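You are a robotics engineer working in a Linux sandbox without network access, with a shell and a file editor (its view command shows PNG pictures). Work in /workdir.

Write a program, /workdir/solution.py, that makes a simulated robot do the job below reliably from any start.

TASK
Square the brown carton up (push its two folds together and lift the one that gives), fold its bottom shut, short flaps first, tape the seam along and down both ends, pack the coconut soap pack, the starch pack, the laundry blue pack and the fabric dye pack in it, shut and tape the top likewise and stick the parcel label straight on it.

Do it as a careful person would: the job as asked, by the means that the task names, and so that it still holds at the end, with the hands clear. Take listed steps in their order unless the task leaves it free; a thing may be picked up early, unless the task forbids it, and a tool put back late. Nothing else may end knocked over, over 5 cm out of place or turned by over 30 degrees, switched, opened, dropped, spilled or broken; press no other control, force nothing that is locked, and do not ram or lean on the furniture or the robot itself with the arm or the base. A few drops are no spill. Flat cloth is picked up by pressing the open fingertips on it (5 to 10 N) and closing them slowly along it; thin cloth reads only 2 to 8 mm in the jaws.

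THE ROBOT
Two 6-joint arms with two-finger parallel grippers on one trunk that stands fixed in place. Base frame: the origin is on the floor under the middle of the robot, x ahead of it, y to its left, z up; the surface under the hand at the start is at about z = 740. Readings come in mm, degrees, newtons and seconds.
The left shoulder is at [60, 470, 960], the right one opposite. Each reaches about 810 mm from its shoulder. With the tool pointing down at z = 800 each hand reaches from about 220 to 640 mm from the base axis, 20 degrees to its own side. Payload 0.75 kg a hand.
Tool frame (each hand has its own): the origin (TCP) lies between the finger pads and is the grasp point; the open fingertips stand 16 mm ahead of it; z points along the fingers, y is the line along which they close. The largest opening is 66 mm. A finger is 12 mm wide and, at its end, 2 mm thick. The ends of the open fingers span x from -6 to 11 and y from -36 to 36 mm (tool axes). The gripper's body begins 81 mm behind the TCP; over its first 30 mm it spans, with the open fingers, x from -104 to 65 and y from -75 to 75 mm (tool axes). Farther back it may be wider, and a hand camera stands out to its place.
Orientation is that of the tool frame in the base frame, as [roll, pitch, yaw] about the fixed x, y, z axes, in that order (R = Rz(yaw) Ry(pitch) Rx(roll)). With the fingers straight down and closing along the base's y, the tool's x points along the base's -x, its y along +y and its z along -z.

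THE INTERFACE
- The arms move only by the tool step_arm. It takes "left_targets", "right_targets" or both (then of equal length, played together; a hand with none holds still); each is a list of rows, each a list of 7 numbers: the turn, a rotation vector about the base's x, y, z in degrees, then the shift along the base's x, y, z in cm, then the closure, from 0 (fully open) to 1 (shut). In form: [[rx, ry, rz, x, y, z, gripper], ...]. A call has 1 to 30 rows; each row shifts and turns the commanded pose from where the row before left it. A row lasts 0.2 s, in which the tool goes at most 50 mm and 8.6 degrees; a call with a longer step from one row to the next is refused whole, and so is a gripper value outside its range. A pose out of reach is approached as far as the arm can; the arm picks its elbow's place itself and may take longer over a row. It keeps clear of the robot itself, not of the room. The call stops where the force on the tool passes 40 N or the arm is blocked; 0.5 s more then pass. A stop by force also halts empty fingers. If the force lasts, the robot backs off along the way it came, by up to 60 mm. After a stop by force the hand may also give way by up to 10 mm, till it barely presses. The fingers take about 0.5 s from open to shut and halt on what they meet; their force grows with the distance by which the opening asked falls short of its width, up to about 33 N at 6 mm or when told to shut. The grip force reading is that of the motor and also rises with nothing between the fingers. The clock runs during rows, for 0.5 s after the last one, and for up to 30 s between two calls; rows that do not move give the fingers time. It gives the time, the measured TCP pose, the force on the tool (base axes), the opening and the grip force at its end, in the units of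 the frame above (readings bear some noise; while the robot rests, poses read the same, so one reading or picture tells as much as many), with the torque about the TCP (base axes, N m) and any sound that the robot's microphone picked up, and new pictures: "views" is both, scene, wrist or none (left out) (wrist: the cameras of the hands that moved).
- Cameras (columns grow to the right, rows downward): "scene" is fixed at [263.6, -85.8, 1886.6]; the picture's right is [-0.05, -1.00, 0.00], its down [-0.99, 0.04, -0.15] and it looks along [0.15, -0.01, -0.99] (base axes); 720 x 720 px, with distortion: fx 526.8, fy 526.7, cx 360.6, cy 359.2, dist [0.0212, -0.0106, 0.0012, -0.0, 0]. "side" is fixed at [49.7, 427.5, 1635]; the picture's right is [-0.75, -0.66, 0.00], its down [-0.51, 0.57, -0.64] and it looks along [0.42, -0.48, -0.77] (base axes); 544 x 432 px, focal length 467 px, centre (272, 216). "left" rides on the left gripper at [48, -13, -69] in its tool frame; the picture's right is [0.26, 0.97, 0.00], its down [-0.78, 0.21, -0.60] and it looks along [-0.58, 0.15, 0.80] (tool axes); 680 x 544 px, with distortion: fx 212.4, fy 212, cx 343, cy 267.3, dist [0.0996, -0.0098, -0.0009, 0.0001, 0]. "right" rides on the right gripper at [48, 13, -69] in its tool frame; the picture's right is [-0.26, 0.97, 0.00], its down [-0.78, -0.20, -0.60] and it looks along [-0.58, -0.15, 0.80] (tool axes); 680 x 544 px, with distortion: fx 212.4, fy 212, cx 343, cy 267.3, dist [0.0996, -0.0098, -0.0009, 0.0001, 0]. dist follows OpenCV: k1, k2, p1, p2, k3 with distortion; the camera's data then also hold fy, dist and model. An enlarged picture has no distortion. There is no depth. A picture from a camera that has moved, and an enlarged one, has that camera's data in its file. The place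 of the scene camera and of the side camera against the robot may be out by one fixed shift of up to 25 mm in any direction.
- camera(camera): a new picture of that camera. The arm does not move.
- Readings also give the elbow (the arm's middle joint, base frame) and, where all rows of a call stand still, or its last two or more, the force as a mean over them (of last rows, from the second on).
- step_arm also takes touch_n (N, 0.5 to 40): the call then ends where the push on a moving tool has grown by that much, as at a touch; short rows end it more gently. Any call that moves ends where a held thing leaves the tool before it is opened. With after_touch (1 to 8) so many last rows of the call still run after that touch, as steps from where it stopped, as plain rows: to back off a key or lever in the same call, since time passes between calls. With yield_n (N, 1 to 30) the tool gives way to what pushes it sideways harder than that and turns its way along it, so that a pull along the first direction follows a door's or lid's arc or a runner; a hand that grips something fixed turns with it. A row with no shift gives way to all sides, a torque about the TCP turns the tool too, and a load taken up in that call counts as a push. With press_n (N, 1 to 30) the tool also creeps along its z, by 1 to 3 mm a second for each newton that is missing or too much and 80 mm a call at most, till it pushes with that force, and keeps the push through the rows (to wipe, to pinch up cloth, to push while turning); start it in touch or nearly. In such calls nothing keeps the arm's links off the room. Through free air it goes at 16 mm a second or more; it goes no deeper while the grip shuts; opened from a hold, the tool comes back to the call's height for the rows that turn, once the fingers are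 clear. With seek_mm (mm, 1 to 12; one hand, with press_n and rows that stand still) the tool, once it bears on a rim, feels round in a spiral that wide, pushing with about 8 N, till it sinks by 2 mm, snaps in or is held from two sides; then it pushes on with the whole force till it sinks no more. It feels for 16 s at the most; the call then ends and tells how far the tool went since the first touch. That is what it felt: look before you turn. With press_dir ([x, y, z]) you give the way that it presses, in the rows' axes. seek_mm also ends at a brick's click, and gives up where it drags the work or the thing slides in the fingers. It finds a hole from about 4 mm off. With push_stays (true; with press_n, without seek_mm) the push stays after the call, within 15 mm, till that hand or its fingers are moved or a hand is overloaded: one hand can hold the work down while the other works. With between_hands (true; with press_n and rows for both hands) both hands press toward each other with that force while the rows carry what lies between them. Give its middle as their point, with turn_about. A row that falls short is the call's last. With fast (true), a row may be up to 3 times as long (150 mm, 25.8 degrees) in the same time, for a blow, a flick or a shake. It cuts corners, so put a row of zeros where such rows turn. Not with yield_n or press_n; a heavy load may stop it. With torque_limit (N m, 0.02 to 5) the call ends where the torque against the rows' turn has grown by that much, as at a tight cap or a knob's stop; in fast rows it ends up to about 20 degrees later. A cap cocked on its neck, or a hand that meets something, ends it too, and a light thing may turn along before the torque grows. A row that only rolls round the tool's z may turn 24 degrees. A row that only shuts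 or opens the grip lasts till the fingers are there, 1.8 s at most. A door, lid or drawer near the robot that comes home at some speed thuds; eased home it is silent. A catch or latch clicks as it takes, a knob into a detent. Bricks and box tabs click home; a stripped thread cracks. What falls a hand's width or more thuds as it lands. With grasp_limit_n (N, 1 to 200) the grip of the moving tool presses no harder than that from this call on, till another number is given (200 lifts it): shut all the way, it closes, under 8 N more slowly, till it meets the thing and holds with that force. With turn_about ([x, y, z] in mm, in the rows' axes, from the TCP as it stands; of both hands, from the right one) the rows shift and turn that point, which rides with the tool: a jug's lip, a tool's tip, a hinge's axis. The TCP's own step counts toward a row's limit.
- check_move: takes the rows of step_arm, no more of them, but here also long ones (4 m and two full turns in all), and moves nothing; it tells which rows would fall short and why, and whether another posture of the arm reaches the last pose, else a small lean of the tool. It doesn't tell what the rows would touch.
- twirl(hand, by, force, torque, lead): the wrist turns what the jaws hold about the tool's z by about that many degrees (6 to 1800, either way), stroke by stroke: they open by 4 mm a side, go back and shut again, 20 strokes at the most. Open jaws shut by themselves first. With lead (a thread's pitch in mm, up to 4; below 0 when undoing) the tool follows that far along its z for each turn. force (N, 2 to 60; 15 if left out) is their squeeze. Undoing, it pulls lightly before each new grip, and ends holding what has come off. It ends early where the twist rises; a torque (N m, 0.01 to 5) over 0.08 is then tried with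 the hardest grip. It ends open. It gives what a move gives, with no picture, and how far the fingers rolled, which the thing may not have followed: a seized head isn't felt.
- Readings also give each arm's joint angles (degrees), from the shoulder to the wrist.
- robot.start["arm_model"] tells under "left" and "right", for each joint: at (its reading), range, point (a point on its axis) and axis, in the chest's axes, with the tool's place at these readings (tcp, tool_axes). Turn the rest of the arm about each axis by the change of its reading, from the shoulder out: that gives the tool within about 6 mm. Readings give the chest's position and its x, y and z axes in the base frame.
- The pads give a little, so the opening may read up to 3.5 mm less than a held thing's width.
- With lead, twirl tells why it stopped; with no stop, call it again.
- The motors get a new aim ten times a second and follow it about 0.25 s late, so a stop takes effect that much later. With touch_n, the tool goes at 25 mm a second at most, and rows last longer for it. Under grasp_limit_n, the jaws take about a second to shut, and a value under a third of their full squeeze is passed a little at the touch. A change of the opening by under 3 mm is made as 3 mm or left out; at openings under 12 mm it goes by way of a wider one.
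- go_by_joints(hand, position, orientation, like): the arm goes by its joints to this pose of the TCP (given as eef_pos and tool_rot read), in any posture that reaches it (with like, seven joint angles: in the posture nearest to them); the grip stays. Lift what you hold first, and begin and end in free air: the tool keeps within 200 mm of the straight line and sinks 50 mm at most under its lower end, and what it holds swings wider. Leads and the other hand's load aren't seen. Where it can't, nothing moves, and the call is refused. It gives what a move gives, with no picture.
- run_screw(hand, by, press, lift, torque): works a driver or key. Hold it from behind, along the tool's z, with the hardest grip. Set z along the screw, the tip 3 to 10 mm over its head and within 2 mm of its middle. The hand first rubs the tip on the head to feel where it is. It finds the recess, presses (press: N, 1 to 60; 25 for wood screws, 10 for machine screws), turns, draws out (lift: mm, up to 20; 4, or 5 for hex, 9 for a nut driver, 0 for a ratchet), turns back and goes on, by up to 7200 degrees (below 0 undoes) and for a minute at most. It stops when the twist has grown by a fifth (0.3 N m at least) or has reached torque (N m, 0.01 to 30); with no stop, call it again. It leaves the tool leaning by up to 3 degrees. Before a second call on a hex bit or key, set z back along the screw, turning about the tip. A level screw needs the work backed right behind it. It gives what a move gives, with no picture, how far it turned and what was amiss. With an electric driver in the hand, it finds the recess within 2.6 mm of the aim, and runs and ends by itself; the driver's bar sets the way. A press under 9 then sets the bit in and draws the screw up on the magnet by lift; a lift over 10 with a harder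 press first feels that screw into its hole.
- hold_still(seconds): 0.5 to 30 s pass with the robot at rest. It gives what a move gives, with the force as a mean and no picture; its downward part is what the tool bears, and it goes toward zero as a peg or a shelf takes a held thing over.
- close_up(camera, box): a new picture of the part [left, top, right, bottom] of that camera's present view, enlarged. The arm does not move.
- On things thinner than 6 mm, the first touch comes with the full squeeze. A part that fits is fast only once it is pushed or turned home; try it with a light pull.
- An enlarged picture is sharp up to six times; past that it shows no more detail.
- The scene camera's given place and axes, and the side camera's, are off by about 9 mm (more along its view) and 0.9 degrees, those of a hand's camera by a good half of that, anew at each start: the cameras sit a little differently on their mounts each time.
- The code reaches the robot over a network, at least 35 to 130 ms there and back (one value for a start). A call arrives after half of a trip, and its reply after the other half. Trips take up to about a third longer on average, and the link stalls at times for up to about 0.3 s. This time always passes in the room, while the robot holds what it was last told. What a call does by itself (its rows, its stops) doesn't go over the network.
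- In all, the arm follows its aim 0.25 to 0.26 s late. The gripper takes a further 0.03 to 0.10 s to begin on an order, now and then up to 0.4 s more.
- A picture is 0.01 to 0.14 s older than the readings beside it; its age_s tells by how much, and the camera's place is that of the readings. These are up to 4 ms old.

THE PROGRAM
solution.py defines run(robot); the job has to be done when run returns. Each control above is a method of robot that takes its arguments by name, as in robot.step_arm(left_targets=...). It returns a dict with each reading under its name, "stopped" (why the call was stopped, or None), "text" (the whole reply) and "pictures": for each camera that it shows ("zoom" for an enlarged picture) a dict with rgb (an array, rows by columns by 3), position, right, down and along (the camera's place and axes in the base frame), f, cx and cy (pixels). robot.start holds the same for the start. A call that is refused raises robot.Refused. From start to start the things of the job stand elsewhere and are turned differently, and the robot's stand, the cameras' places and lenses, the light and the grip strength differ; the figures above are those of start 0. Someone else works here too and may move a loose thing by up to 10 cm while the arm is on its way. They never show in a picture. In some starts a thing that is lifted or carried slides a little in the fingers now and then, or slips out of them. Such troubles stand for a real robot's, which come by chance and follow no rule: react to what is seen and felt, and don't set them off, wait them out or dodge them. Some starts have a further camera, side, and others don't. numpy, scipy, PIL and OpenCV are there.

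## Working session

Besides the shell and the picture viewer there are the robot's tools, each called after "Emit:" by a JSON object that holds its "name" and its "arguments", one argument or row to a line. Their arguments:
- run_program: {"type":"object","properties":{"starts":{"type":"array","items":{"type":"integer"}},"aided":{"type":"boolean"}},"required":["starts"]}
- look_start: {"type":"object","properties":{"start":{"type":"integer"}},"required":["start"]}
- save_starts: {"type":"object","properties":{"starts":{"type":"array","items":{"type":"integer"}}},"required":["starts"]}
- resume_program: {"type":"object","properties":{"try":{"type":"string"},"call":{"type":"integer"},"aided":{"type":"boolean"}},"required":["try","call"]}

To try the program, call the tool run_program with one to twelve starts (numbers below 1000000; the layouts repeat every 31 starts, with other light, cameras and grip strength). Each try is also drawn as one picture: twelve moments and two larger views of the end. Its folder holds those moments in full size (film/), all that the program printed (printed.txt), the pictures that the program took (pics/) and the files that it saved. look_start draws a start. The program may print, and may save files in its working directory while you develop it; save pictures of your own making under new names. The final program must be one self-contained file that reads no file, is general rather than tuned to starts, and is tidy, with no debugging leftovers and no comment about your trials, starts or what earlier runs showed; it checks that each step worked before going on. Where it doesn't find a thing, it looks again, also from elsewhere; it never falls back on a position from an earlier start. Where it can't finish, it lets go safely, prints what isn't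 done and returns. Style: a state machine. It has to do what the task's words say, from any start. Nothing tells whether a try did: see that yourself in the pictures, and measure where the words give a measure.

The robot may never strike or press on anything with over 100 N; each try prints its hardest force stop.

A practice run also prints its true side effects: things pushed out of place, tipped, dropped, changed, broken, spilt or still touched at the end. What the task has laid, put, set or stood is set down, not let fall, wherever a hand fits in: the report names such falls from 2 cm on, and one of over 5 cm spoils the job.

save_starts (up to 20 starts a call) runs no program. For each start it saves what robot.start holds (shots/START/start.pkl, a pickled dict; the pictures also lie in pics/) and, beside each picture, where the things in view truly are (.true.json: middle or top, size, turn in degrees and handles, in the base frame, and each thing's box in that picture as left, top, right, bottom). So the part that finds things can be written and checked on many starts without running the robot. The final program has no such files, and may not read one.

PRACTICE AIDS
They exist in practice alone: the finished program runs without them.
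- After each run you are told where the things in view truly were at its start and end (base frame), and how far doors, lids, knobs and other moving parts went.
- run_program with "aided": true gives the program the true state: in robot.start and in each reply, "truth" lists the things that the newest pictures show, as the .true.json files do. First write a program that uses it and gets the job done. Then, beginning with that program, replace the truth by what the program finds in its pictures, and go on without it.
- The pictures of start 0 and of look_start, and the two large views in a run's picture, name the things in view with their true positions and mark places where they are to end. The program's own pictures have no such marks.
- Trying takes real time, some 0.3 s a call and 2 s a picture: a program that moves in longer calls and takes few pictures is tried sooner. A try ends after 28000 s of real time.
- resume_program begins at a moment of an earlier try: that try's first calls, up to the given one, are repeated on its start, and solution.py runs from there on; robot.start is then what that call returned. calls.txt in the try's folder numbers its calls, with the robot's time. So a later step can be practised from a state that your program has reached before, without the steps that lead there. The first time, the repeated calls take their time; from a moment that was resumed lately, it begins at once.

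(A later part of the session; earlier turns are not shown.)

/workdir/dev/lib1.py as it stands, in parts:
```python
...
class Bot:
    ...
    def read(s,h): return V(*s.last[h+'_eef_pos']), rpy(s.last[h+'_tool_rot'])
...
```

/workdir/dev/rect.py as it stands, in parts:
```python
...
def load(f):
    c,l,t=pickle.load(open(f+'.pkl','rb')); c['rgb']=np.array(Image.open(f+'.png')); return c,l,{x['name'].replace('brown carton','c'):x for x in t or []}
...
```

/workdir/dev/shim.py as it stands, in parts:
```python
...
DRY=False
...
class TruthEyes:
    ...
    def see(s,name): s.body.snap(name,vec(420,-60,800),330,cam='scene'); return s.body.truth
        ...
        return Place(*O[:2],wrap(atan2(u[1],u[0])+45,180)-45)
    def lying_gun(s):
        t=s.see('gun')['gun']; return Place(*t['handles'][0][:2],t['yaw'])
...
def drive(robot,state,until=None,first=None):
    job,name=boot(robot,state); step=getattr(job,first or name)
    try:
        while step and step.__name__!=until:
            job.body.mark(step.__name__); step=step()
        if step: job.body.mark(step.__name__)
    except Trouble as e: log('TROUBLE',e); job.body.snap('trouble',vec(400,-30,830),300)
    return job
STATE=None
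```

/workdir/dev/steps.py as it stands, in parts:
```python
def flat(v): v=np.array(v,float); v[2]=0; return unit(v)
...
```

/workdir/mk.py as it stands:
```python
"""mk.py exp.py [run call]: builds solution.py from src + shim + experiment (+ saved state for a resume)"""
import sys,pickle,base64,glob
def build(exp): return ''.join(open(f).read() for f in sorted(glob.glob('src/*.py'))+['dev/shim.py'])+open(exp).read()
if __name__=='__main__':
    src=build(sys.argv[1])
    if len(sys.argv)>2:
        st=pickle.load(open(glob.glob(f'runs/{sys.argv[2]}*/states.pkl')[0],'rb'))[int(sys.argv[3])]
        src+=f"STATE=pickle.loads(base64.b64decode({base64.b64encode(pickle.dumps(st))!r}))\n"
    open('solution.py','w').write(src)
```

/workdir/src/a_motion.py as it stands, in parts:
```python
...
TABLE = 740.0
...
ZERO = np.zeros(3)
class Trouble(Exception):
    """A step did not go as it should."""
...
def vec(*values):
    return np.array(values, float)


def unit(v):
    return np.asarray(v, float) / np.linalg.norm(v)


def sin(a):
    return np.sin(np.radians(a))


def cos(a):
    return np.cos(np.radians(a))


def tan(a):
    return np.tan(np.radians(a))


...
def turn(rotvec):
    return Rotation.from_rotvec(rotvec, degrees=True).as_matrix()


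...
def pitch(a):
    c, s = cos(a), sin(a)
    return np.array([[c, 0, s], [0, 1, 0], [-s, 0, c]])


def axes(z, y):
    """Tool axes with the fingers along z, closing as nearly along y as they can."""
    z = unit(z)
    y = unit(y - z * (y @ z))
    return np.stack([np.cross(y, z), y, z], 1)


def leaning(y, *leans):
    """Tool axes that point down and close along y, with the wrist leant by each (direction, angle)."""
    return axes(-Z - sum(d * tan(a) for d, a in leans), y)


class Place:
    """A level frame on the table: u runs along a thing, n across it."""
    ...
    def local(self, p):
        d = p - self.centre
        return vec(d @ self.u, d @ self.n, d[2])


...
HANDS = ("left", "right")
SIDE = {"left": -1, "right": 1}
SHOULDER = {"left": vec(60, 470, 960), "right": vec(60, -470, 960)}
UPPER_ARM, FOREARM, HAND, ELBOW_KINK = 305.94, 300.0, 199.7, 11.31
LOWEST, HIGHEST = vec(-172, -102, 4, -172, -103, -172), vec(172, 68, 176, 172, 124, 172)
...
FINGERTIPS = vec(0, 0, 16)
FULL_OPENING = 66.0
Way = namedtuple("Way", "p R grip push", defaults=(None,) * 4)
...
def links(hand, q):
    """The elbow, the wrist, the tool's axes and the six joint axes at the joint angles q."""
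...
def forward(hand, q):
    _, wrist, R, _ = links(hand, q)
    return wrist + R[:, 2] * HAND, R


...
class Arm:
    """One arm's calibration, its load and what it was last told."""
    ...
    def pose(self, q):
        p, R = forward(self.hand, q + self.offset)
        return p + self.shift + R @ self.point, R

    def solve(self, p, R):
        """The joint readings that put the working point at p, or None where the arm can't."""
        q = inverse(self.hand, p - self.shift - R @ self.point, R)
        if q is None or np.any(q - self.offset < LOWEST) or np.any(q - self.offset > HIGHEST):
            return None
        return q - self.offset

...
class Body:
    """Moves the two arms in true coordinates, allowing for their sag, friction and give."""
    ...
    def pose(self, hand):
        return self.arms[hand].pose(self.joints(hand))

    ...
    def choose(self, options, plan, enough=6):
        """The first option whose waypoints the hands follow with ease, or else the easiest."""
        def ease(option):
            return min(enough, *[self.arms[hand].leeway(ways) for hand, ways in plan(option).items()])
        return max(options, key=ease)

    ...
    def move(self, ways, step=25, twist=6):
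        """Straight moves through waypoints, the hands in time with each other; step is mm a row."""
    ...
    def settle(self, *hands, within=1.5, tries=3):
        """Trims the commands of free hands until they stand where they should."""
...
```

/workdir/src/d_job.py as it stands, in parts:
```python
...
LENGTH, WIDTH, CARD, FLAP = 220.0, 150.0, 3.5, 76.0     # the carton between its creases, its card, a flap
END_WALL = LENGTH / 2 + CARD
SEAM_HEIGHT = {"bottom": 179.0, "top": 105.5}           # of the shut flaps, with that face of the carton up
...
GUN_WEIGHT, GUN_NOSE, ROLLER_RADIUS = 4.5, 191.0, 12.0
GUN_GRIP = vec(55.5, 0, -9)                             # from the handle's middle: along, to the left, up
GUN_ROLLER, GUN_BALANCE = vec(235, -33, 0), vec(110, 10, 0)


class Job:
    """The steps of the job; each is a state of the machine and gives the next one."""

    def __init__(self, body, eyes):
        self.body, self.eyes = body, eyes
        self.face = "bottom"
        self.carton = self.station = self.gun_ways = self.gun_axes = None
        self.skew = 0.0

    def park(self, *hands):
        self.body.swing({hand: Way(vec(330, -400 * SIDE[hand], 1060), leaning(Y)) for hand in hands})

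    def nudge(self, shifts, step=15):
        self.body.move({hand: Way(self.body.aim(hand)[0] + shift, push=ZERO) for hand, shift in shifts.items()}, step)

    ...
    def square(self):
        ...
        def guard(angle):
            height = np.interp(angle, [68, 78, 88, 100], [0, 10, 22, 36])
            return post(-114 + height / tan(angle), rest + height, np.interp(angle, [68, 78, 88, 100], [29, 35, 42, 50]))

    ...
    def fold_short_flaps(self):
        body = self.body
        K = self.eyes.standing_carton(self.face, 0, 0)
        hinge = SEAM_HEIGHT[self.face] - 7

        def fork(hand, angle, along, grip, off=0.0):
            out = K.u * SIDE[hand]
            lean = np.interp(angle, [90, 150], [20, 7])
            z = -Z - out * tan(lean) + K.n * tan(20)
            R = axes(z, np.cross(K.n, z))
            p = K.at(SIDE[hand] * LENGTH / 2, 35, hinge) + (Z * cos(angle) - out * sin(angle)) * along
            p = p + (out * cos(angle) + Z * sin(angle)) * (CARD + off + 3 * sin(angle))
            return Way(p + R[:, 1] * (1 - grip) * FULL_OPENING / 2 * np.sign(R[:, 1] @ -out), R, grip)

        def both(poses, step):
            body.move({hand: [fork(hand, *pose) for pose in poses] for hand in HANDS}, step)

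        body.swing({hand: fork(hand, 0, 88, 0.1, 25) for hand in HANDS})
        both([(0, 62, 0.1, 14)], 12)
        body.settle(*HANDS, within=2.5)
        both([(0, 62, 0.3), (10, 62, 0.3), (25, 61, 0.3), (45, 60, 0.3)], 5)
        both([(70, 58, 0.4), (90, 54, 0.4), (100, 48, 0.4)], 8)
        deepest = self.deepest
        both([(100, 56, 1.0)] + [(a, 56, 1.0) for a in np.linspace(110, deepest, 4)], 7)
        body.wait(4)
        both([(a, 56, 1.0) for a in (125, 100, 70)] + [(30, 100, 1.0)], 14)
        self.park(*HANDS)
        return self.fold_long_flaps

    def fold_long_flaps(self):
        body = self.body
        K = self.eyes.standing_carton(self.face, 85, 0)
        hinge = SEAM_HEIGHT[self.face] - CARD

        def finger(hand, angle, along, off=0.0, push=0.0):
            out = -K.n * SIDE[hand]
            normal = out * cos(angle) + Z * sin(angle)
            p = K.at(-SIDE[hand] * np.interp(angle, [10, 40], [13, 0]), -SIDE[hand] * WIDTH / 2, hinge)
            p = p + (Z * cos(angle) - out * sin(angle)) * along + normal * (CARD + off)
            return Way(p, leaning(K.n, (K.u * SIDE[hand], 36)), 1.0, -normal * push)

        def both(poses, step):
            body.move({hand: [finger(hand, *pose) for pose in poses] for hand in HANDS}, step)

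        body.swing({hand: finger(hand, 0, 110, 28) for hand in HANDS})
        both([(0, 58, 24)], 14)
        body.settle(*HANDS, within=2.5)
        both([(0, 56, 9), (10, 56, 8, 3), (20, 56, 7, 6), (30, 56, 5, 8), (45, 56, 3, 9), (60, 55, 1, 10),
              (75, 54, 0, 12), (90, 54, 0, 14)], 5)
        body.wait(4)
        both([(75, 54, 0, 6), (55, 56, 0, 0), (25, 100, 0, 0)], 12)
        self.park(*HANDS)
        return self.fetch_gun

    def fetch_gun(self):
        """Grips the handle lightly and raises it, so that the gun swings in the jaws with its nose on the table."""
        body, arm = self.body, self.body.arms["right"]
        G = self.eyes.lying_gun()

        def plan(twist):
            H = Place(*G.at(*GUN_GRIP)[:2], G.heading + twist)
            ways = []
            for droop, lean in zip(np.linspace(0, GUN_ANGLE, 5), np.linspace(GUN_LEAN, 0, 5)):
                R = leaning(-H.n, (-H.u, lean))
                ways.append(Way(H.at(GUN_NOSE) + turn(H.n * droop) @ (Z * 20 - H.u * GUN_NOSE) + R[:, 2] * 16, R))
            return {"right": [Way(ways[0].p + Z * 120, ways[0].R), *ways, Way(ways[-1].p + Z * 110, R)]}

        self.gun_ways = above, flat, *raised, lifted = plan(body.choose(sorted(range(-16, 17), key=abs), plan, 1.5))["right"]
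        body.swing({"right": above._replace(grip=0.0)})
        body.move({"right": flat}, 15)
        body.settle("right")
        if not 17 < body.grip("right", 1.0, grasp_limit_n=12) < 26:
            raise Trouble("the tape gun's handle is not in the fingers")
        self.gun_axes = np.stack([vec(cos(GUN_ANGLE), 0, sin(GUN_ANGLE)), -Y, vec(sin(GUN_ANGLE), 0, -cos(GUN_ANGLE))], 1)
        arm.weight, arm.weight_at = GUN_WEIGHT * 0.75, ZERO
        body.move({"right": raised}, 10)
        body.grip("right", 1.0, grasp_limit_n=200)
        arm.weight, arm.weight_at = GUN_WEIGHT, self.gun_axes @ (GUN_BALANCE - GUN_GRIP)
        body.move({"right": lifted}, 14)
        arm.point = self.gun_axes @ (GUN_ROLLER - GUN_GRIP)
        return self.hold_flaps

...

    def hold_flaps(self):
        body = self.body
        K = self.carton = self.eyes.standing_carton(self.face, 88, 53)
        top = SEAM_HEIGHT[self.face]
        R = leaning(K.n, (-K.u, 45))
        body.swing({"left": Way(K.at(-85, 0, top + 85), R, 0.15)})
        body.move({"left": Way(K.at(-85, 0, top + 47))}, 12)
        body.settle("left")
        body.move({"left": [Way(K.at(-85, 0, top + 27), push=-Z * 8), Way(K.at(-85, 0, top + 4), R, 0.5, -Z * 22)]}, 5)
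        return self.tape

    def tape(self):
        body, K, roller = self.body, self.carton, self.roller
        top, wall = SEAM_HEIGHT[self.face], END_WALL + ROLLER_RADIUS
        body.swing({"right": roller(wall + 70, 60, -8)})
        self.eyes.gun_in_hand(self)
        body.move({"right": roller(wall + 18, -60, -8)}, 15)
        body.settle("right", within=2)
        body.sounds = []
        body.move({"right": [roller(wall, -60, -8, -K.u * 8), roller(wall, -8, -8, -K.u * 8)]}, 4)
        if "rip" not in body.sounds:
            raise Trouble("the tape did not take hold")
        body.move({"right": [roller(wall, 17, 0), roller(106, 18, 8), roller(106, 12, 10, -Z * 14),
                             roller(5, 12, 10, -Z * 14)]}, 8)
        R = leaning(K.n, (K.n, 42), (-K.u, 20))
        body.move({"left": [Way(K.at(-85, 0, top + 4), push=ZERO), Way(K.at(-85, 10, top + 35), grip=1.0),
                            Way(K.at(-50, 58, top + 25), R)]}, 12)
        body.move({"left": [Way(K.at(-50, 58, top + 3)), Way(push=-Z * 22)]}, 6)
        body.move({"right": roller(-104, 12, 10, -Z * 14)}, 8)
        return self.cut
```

View /workdir/v/s0.png

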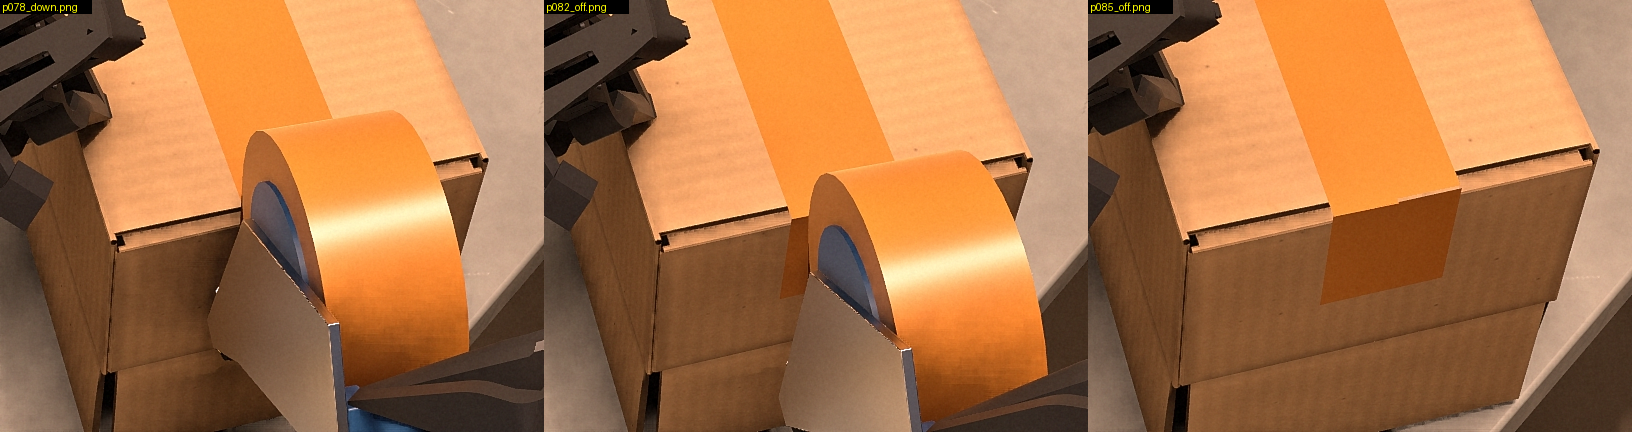

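```bash
cd /workdir
python3 - <<'E'
p='src/d_job.py'; s=open(p).read()
a=s.index("    def hold_flaps")
s=s[:a]+'''    def hold_flaps(self):
        body = self.body
        K = self.carton = self.eyes.standing_carton(self.face, 88, 53)
        top = SEAM_HEIGHT[self.face]
        R = leaning(K.n, (-K.u, 45))
        body.swing({"left": Way(K.at(-40, 0, top + 100), R, 0.15)})
        body.move({"left": [Way(K.at(5, 0, top + 65)), Way(K.at(5, 0, top + 47))]}, 12)
        body.settle("left")
        body.move({"left": [Way(K.at(5, 0, top + 27), push=-Z * 8), Way(K.at(5, 0, top + 4), R, 0.5, -Z * 24)]}, 5)
        return self.start_tape

    def start_tape(self):
        body, K, roller = self.body, self.carton, self.roller
        body.swing({"right": roller(ROLLING + 45, 25, 0)})
        self.eyes.gun_in_hand(self)
        body.move({"right": [roller(ROLLING + 25, -20, -8), roller(ROLLING + 18, -62, -8)]}, 15)
        body.settle("right", within=2)
        body.sounds = []
        body.move({"right": [roller(ROLLING, -62, -8, -K.u * 8), roller(ROLLING, -10, -8, -K.u * 8)]}, 4)
        if "rip" not in body.sounds:
            raise Trouble("the tape did not take hold")
        return self.tape_seam

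    def tape_seam(self):
        body, K, roller = self.body, self.carton, self.roller
        top = SEAM_HEIGHT[self.face]
        body.move({"right": [roller(ROLLING + 2, 20, 0), roller(104, 21, 8), roller(104, 12, 10, -Z * 14),
                             roller(62, 12, 10, -Z * 14)]}, 8)
        R = leaning(K.n, (K.n, 42), (-K.u, 20))
        body.move({"left": [Way(K.at(5, 0, top + 4), push=ZERO), Way(K.at(-20, 10, top + 35), grip=1.0),
                            Way(K.at(-50, 58, top + 25), R)]}, 12)
        body.move({"left": [Way(K.at(-50, 58, top + 3)), Way(push=-Z * 22)]}, 6)
        body.move({"right": roller(-104, 12, 10, -Z * 14)}, 8)
        return self.cut_tape

    def cut_tape(self):
        """Carries the tape over the far edge, rolls it down the wall and tips the blade into it."""
        body, K, roller = self.body, self.carton, self.roller
        body.move({"right": [roller(-ROLLING - 6, 15, 20), roller(-ROLLING - 14, 0, 45),
                             roller(-ROLLING - 12, -22, 56)]}, 6, 5)
        body.sounds = []
        body.move({"right": [roller(-ROLLING, -24, 56, K.u * 8), roller(-ROLLING, -60, 56, K.u * 8)]}, 4)
        if "rip" not in body.sounds:
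            raise Trouble("the tape did not stick to the far end")
        for tilt in range(48, 26, -3):
            blade = max(0, 25 * cos(tilt) - 10 * sin(tilt) - ROLLER_RADIUS)
            body.move({"right": roller(-ROLLING - blade, -60, tilt, K.u * 7)}, 4, 5)
            if "snap" in body.sounds:
                break
        else:
            raise Trouble("the tape was not cut")
        body.move({"right": [roller(-ROLLING - 30, -56, tilt + 5), roller(-ROLLING - 40, 0, 30),
                             roller(-ROLLING - 20, 50, 5)]}, 14)
        self.nudge({"left": Z * 30})
        self.nudge({"left": Z * 60 + K.n * 30 - K.u * 40}, 25)
        self.park("left")
        return self.return_gun

    def return_gun(self):
        body, arm = self.body, self.body.arms["right"]
        above, flat, *raised, lifted = self.gun_ways
        body.move({"right": self.roller(ROLLING + 45, 40, 5)})
        arm.point = FINGERTIPS
        body.swing({"right": lifted})
        body.move({"right": raised[-1]}, 10)
        arm.weight = 0.0
        body.move({"right": [*raised[-2::-1], Way(flat.p - Z * 2, flat.R)]}, 10)
        body.grip("right", 0.2)
        body.move({"right": above}, 15)
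        self.park("right")
        return self.turn_over if self.face == "bottom" else self.fetch_label

    # ---- turning it over and packing it

    def turn_over(self):
        """Squeezes the carton by its ends; the open left hand rolls it about the tip of the shut right hand."""
        body = self.body
        K, S = self.eyes.standing_carton("bottom", 90, 90), self.eyes.packing_place(self.station)
        balance = 114

        def hold(P, z, gap=0.0, lean=48, roll=0, push=15):
            aim = P.u * sin(lean) - Z * cos(lean)
            left = Way(P.at(-END_WALL - gap - 8.5 * cos(lean), 0, z), axes(aim, turn(P.u * roll) @ -P.n), 0.0, P.u * push)
            aim = -Z - P.u * tan(52) + P.n * tan(28)
            right = Way(P.at(END_WALL + gap + 6, 0, z), axes(aim, np.cross(P.u, aim)), 1.0, -P.u * push)
            return left, right

        def both(poses, *pace):
            body.move(dict(zip(HANDS, map(list, zip(*poses)))), *pace)

        def rolled(way):
            return [hold(S, 235, lean=90, roll=way * a) for a in (0, 60, 120, 180)]

        for arm in body.arms.values():
            arm.point = FINGERTIPS + X * 2.5
        way = body.choose((1, -1), lambda way: {"left": [pose[0] for pose in rolled(way)]})
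        body.swing(dict(zip(HANDS, hold(K, 215, 30, push=0))))
        both([hold(K, balance, 14, push=0)], 15)
        body.settle(*HANDS)
        both([hold(K, balance, push=0), hold(K, balance)], 4)
        both([hold(K, balance + 30), hold(K, 200), *rolled(way)], 12, 6)
        rest = SEAM_HEIGHT["bottom"] - balance
        both([hold(S, 190, roll=180), hold(S, rest + 15, roll=180)], 12)
        both([hold(S, rest - 2, roll=180), hold(S, rest - 2, roll=180, push=0), hold(S, rest, 14, roll=180, push=0)], 4)
        both([hold(S, 215, 30, roll=180, push=0)], 15)
        for arm in body.arms.values():
            arm.point = FINGERTIPS
        self.face = "top"
        self.park(*HANDS)
        return self.spread_flaps

    def spread_flaps(self):
        """Bends the long flaps outward, to make room for the hand."""
        body = self.body
        K = self.eyes.standing_carton("top", 0, 0)

        def both(poses, step):
            body.move({hand: [self.at_long_flap(K, hand, *pose) for pose in poses] for hand in HANDS}, step)

        body.swing({hand: self.at_long_flap(K, hand, 0, 110, -30) for hand in HANDS})
        both([(0, 62, -24)], 14)
        body.settle(*HANDS, within=2.5)
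        both([(0, 60, -11), (-10, 60, -10, -2), (-20, 60, -8, -3), (-35, 58, -6, -5), (-50, 58, -5, -6), (-65, 58, -4, -7)], 5)
        body.wait(3)
        both([(-45, 60, -6, -2), (-25, 62, -14), (-10, 115, -20)], 12)
        self.park(*HANDS)
        return self.pack

    def pack(self):
        body = self.body
        name = next(name for name in PACKS if name not in self.packed)
        P, K = self.eyes.pack(name), self.eyes.standing_carton("top", 0, -35)
        (_, width, height), (u, n), lean = PACKS[name]

        def fetching(option):
            facing, more, roll = option
            F = Place(*P.centre[:2], P.heading + facing)
            R = turn(F.u * roll) @ leaning(F.n, (-F.u, lean + more))
            tip = F.at(0, 0, P.top - PACK_BITE)
            return {"left": [Way(tip + Z * 40 - R[:, 2] * 30, R, 0.0), Way(tip, R)]}

        options = [(facing, more, roll) for roll in (0, 8, -8, 16, -16) for more in (0, 8, -8, 14) for facing in (0, 180)]
        option = body.choose(options, fetching)
        above, at = fetching(option)["left"]
        body.swing({"left": Way(above.p + Z * 60 - P.toward * 40, above.R, 0.0)})
        body.move({"left": [above, at]}, 14)
        body.settle("left")
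        if abs(body.grip("left", 1.0) - width) > 6:
            raise Trouble(f"the {name} is not in the fingers")
        body.move({"left": [above._replace(grip=None), Way(above.p + Z * 60 - P.toward * 40)]}, 14)

        def inside(u, n, z, lean, roll=0):
            return Way(K.at(u, n, z), turn(K.u * roll) @ leaning(K.n, (-K.u, lean)))

        roll = 12 * np.sign(n)
        low = FLOOR + height - PACK_BITE + 10
        entry = [inside(-40, 0, 240, 25), inside(-12, 0, 140, max(lean, 10)), inside((u - 12) / 2, n / 3, 95, lean, roll / 3),
                 inside(u, n * 0.85, low + 25, lean, roll)]
        body.swing({"left": inside(-140, 40, 250, 25)})
        body.move({"left": entry[:2]}, 16)
        body.settle("left", within=2)
        body.move({"left": [*entry[2:], inside(u, n - 4 * np.sign(n), low, lean, roll)]}, 8)
        body.grip("left", 1 - (width + 8) / FULL_OPENING)
        body.move({"left": [*entry[::-1], inside(-140, 40, 250, 25)]}, 16)
        self.park("left")
        self.packed.append(name)
        return self.pack if len(self.packed) < len(PACKS) else self.fold_short_flaps

    def fetch_label(self):
        return None
'''
a=s.index("    def fold_long_flaps"); b=s.index('    def fetch_gun')
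s=s[:a]+'''    def at_long_flap(self, K, hand, angle, along, off=0.0, push=0.0):
        """A shut fingertip by a long flap folded in by angle: along it from its crease, and off its outer face."""
        out = -K.n * SIDE[hand]
        normal = out * cos(angle) + Z * sin(angle)
        aside = -SIDE[hand] * np.interp(abs(angle), [10, 55], [17, 0])
        p = K.at(aside, -SIDE[hand] * WIDTH / 2, SEAM_HEIGHT[self.face] - CARD)
        p = p + (Z * cos(angle) - out * sin(angle)) * along + normal * (CARD + off)
        return Way(p, leaning(K.n, (K.u * SIDE[hand], 36)), 1.0, -normal * push)

    def fold_long_flaps(self):
        body = self.body
        spread = 0 if self.face == "bottom" else -35
        K = self.eyes.standing_carton(self.face, 85, spread)

        def both(poses, step):
            body.move({hand: [self.at_long_flap(K, hand, *pose) for pose in poses] for hand in HANDS}, step)

        body.swing({hand: self.at_long_flap(K, hand, spread, 110, 28) for hand in HANDS})
        both([(spread, 58, 30)], 14)
        body.settle(*HANDS, within=2.5)
        both([(spread / 2, 58, 16), (0, 56, 9), (10, 56, 8, 3), (20, 56, 7, 6), (30, 56, 5, 8), (45, 56, 3, 9),
              (60, 55, 1, 10), (75, 54, 0, 12), (90, 54, 0, 14)], 5)
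        body.wait(4)
        both([(75, 54, 0, 6), (55, 56, 0, 0), (25, 100, 0, 0)], 12)
        self.park(*HANDS)
        return self.fetch_gun

'''+s[b:]
s=s.replace("deepest = self.deepest",'deepest = 150 if self.face == "bottom" else 146')
s=s.replace("[0, 10, 22, 36])","[0, 16, 34, 58])").replace("[29, 35, 42, 50]","[29, 35, 42, 48]")
s=s.replace("GUN_ROLLER, GUN_BALANCE = vec(235, -33, 0), vec(110, 10, 0)\n",'''GUN_ROLLER, GUN_BALANCE = vec(235, -33, 0), vec(110, 10, 0)
ROLLING = END_WALL + ROLLER_RADIUS                      # where the roller's middle is on an end wall
FLOOR, PACK_BITE = 7.5, 16.0
PACKS = {                                               # size, place in the carton, lean of the hand that puts it there
    "coconut soap pack": ((95, 52, 36), (52, -35), 25),
    "starch pack": ((90, 50, 34), (52, 35), 25),
    "laundry blue pack": ((70, 46, 30), (-48, -35), -6),
    "fabric dye pack": ((80, 48, 28), (-48, 35), -6),
}
''')
s=s.replace("        self.skew = 0.0\n","        self.packed = []\n")
open(p,'w').write(s)
p='dev/shim.py'; s=open(p).read()
s=s.replace("    def lying_gun(s):",'''    def packing_place(s,S): return Place(390,max(S.centre[1],-30) if s.body.start else -55,-38)
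    def pack(s,name):
        t=s.see(None)[name]; P=Place(*t['centre'][:2],t['yaw']); P.top=t['foot_top_z'][1]-TABLE; P.toward=unit((P.centre-SHOULDER['left'])*[1,1,0]); return P
    def lying_gun(s):''')
open(p,'w').write(s)
E
cat > dev/x1.py <<'E'
class DevJob(Job): pass
def run(robot): drive(robot,STATE)
E
cat > dev/dry.py <<'E'
"""dry run of all motions for all layouts: reach, joint margins, arm-arm clearance, hand-carton clearance"""
import sys; sys.path.insert(0,'.')
import mk
exec(mk.build(sys.argv[1])); DRY=True; DRYLOG=[]
def segd(a,b,c,d):
    t=np.linspace(0,1,9)[:,None]; P=a+(b-a)*t; Q=c+(d-c)*t; return np.linalg.norm(P[:,None]-Q[None],axis=2).min()
def caps(b,h,q):
    a=b.arms[h]; e,w,R,_=links(h,q); p=w+R[:,2]*HAND; T=lambda *v:p+R@vec(*v)
    C=[(T(0,0,10),T(0,0,-40),10),(T(0,-25,-70),T(0,25,-70),22),(T(0,-58,-100),T(0,58,-100),19),(T(0,0,-110),w,35),(T(-88,0,-115),T(-50,0,-130),22),(T(50,0,-80),T(50,0,-85),17),(w,e,30)]
    if a.weight>4:
        G=R@b.job.gun_axes; g=lambda *v:p+G@(vec(*v)-GUN_GRIP); C+=[(g(-50,0,0),g(65,0,0),20),(g(137,27,0),g(137,27,0),58),(g(235,-33,-15),g(235,-33,15),13)]
    return C
def pts(b,h):
    a=b.arms[h]; p,R=forward(h,a.aim); o=(1-a.grip)*33; P=[]
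    if b.held and h=='left': o=b.held[1]/2
    for s in (0,.25,.5,.75): P+=[(x,y*(o+2+37*s),16-97*s) for x in (-6-24*s,11+24*s) for y in (1,-1)]
    P+=[(x,y,z) for x in (-25,0,25) for y in (-75,-40,0,40,75) for z in (-81,-111)]+[(x,y,z) for x,z in ((65,-69),(65,-94),(-101,-96),(-75,-108),(-104,-130),(-90,-150)) for y in (-25,0,25)]+[(x,y,z) for x in (-35,35) for y in (-35,35) for z in (-140,-170,-200)]
    P=p+np.array(P)@R.T
    if a.weight>4:
        G=R@b.job.gun_axes; P=np.r_[P,[p+G@(vec(x+r*cos(k),y+r*sin(k),z)-GUN_GRIP) for x,y,r in ((137,27,53),(235,-33,12),(-55,0,11)) for k in range(0,360,45) for z in (-27,27)]]
    if b.held and h=='left':
        (l,w,t),B=b.held[0],b.held[2]; P=np.r_[P,[p+R[:,2]*16+R@B@vec(x*l/2,y*w/2,z) for x in (-1,0,1) for y in (-1,1) for z in (PACK_BITE,PACK_BITE-t)]]
    return P
def panels(face,short,long):
    top=SEAM_HEIGHT[face]; L=[]
    for s in (1,-1):
        L+=[(vec(s*111.7,-77,0),Y*154,Z*(top-7)),(vec(-112,s*76.7,0),X*224,Z*(top-3.5)),(vec(s*111.7,-73,top-7),Y*146,76*vec(-s*sin(short),0,cos(short))),(vec(-108,s*76.7,top-3.5),X*216,76*vec(0,-s*sin(long),cos(long)))]
    return L
def clear(P,K,pan):
    Q=np.stack([(P-K.centre)@K.u,(P-K.centre)@K.n,P[:,2]-TABLE],1); m=999
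    for o,a,b in pan:
        d=Q-o; m=min(m,np.linalg.norm(d-np.clip(d@a/(a@a),0,1)[:,None]*a-np.clip(d@b/(b@b),0,1)[:,None]*b,axis=1).min()-1.7)
    return m
class DryBody(DevBody):
    held=None; pan=None; swinging=False
    def joints(s,h): return s.arms[h].aim
    def wait(s,t): s.t+=t
    def opening(s,h): return 0
    def grip(s,h,c,**k):
        s.arms[h].grip=c; s.t+=1
        if s.cur=='pack':
            size=PACKS[s.name][0]; R=s.aim(h)[1]; y=unit(R[:,1]); u=unit(np.cross(y,Z)); s.held=(size,size[1],R.T@np.stack([u,y,np.cross(u,y)],1)) if c==1 else None; return size[1]
        return {'stand_up':3,'fetch_gun':22}.get(s.cur,50)
    def swing(s,*a,**k):
        s.swinging=True; Body.swing(s,*a,**k); s.swinging=False
    def play(s,paths):
        N=len(next(iter(paths.values()))); s.t+=N*.2+.7; s.sounds=['rip','snap']; st=s.stat.setdefault(s.cur+s.job.face[0].upper(),dict(reach=0,marg=999,q5=99,gap=999,low=999,box=999))
        for i in range(N):
            for h,P in paths.items():
                a=s.arms[h]; a.aim,a.grip,a.push=P[i]; q=a.aim
                st['reach']=max(st['reach'],np.linalg.norm(links(h,q)[1]-SHOULDER[h])); st['marg']=min(st['marg'],(q-LOWEST).min(),(HIGHEST-q).min()); st['q5']=min(st['q5'],q[4])
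                if s.pan and (s.swinging or s.cur=='pack'):
                    c=clear(pts(s,h),s.K,s.pan)
                    if c<st['box']: st['box']=c; s.where[s.cur]=(h,s.K.local(s.aim(h)[0]).round(),getattr(s,'name',''))
            if i%3==0 or i==N-1:
                A,B=[caps(s,h,s.arms[h].aim) for h in HANDS]
                if len(paths)>1 or 'tape' in s.cur: st['gap']=min(st['gap'],min(segd(a,b,c,d)-r-r2 for a,b,r in A for c,d,r2 in B))
                st['low']=min(st['low'],*[p[2]-r-(TABLE if p[0]-r>175 else 834) for a,b,r in A[2:7]+B[2:7] for p in (a,b)])
    def mark(s,n): s.cur=n
class DryEyes:
    def __init__(s,b,L): s.b=b; s.L=L; s.top=None
    def flat_carton(s): return Place(*s.L['c'])
    def lying_tube(s): K=s.flat_carton(); return Place(*K.at(np.interp(K.centre[1],[-70,130],[55,130])-5)[:2],K.heading),83
    def standing_carton(s,face,short,long):
        S=s.top if face=='top' else s.b.job.station; S=Place(*S.centre[:2],S.heading+(TURN if long>40 else 0)); s.b.K=S; s.b.pan=panels(face,short,long) if s.b.cur not in('turn_over','fold_long_flaps','fold_short_flaps','spread_flaps') else None; return S
    def packing_place(s,S): s.top=Place(390,max(S.centre[1],-30) if s.L is not LAY[0] else -55,-38); return s.top
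    def lying_gun(s): g=s.L['gun']; return Place(*Place(*g).at(-93.7,-17.3)[:2],g[2])
    def gun_in_hand(s,j,fix=True):
        j.gun_axes=pitch(-TWIST)@j.gun_axes; s.b.arms['right'].point=j.gun_axes@(GUN_ROLLER-GUN_GRIP)
    def pack(s,name):
        s.b.name=name; g=s.L['packs'][name.split()[-2]]; P=Place(*g); P.top=4+PACKS[name][0][2]; P.toward=unit((P.centre-SHOULDER['left'])*[1,1,0]); return P
    def __getattr__(s,k): return lambda *a,**kw: DRYHOOK[k](s,*a,**kw)
DRYHOOK={}; TURN=4; TWIST=5
LAY=pickle.load(open('dev/layouts.pkl','rb')); USE=range(31)
if len(sys.argv)>2: exec(sys.argv[2])
ALL={}
for i in USE:
    L=LAY[i]; b=DryBody.__new__(DryBody); b.arms={h:Arm(h) for h in HANDS}; b.t=0; b.stat={}; b.where={}; b.sounds=[]; job=b.job=DevJob(b,DryEyes(b,L))
    for h,a in b.arms.items(): a.aim=a.solve(vec(350,-450*SIDE[h],1080),leaning(Y))
    step=job.square
    try:
        while step: b.mark(step.__name__); b.cur=step.__name__; step=step()
    except Trouble as e: print(i,b.cur,job.face,getattr(b,'name',''),e)
    for k,v in b.stat.items():
        A=ALL.setdefault(k,{})
        for n,x in v.items():
            if n not in A or (x>A[n][0] if n=='reach' else x<A[n][0]): A[n]=(x,i,b.where.get(k[:-1]))
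print('t',b.t)
for k,v in ALL.items(): print(k,*[f'{n} {x:.0f}({i})' for n,(x,i,w) in v.items() if x<999],v['box'][2] if v['box'][0]<15 else '')
E
time python3 dev/dry.py dev/x1.py 'USE=(0,1,4,9,11,12,25,26)'
```

```text
0 pack top laundry blue pack the left arm can't go straight to [359. -46. 835.]
9 cut_tape bottom  the right arm can't go straight to [283.  89. 919.]
25 cut_tape bottom  the right arm can't go straight to [285.  82. 897.]
t 511.6
squareB reach 590(25) marg 10(1) q5 14(25) gap 213(9) low 49(11) 
stand_upB reach 584(1) marg 7(11) q5 19(11) low 16(0) 
fold_short_flapsB reach 592(9) marg 25(1) q5 49(1) gap 3(1) low 182(0) 
fold_long_flapsB reach 576(9) marg 24(9) q5 32(9) gap 23(4) low 210(1) 
fetch_gunB reach 525(25) marg 2(12) q5 15(12) low 86(9) 
hold_flapsB reach 519(1) marg 35(1) q5 23(9) low 199(1) box 50(25) 
start_tapeB reach 525(25) marg 8(12) q5 36(9) gap 103(25) low 199(1) box 49(4) 
tape_seamB reach 540(9) marg 36(1) q5 23(9) gap 17(0) low 199(1) 
cut_tapeB reach 586(4) marg 15(4) q5 47(1) gap 12(0) low 122(1) box 95(4) 
return_gunB reach 533(4) marg 2(12) q5 14(12) low 84(0) box 71(4) 
turn_overB reach 583(1) marg 8(1) q5 22(4) gap 225(0) low 18(4) 
turn_overT reach 576(1) marg 21(1) q5 35(1) gap 286(0) low 232(0) 
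spread_flapsT reach 538(1) marg 32(0) q5 23(1) gap 29(0) low 158(1) 
packT reach 600(1) marg 4(0) q5 17(26) low 71(4) box -1(26) ('left', array([-126.,  185.,   58.]), 'fabric dye pack')
fold_short_flapsT reach 568(1) marg 24(1) q5 45(1) gap 3(1) low 111(1) 
fold_long_flapsT reach 545(1) marg 21(1) q5 24(1) gap 23(1) low 137(1) 
fetch_gunT reach 488(4) marg 2(12) q5 15(12) low 86(4) 
hold_flapsT reach 478(1) marg 33(1) q5 25(1) low 125(1) box 50(1) 
start_tapeT reach 506(1) marg 8(12) q5 35(1) gap 103(1) low 125(1) box 49(1) 
tape_seamT reach 497(1) marg 33(1) q5 17(1) gap 17(1) low 125(1) 
cut_tapeT reach 540(1) marg 20(1) q5 34(1) gap 12(1) low 48(1) box 99(1) 
return_gunT reach 511(1) marg 2(12) q5 14(12) low 84(11) box 67(4) 
real	0m8.036s
user	0m7.949s
sys	0m0.096s
```

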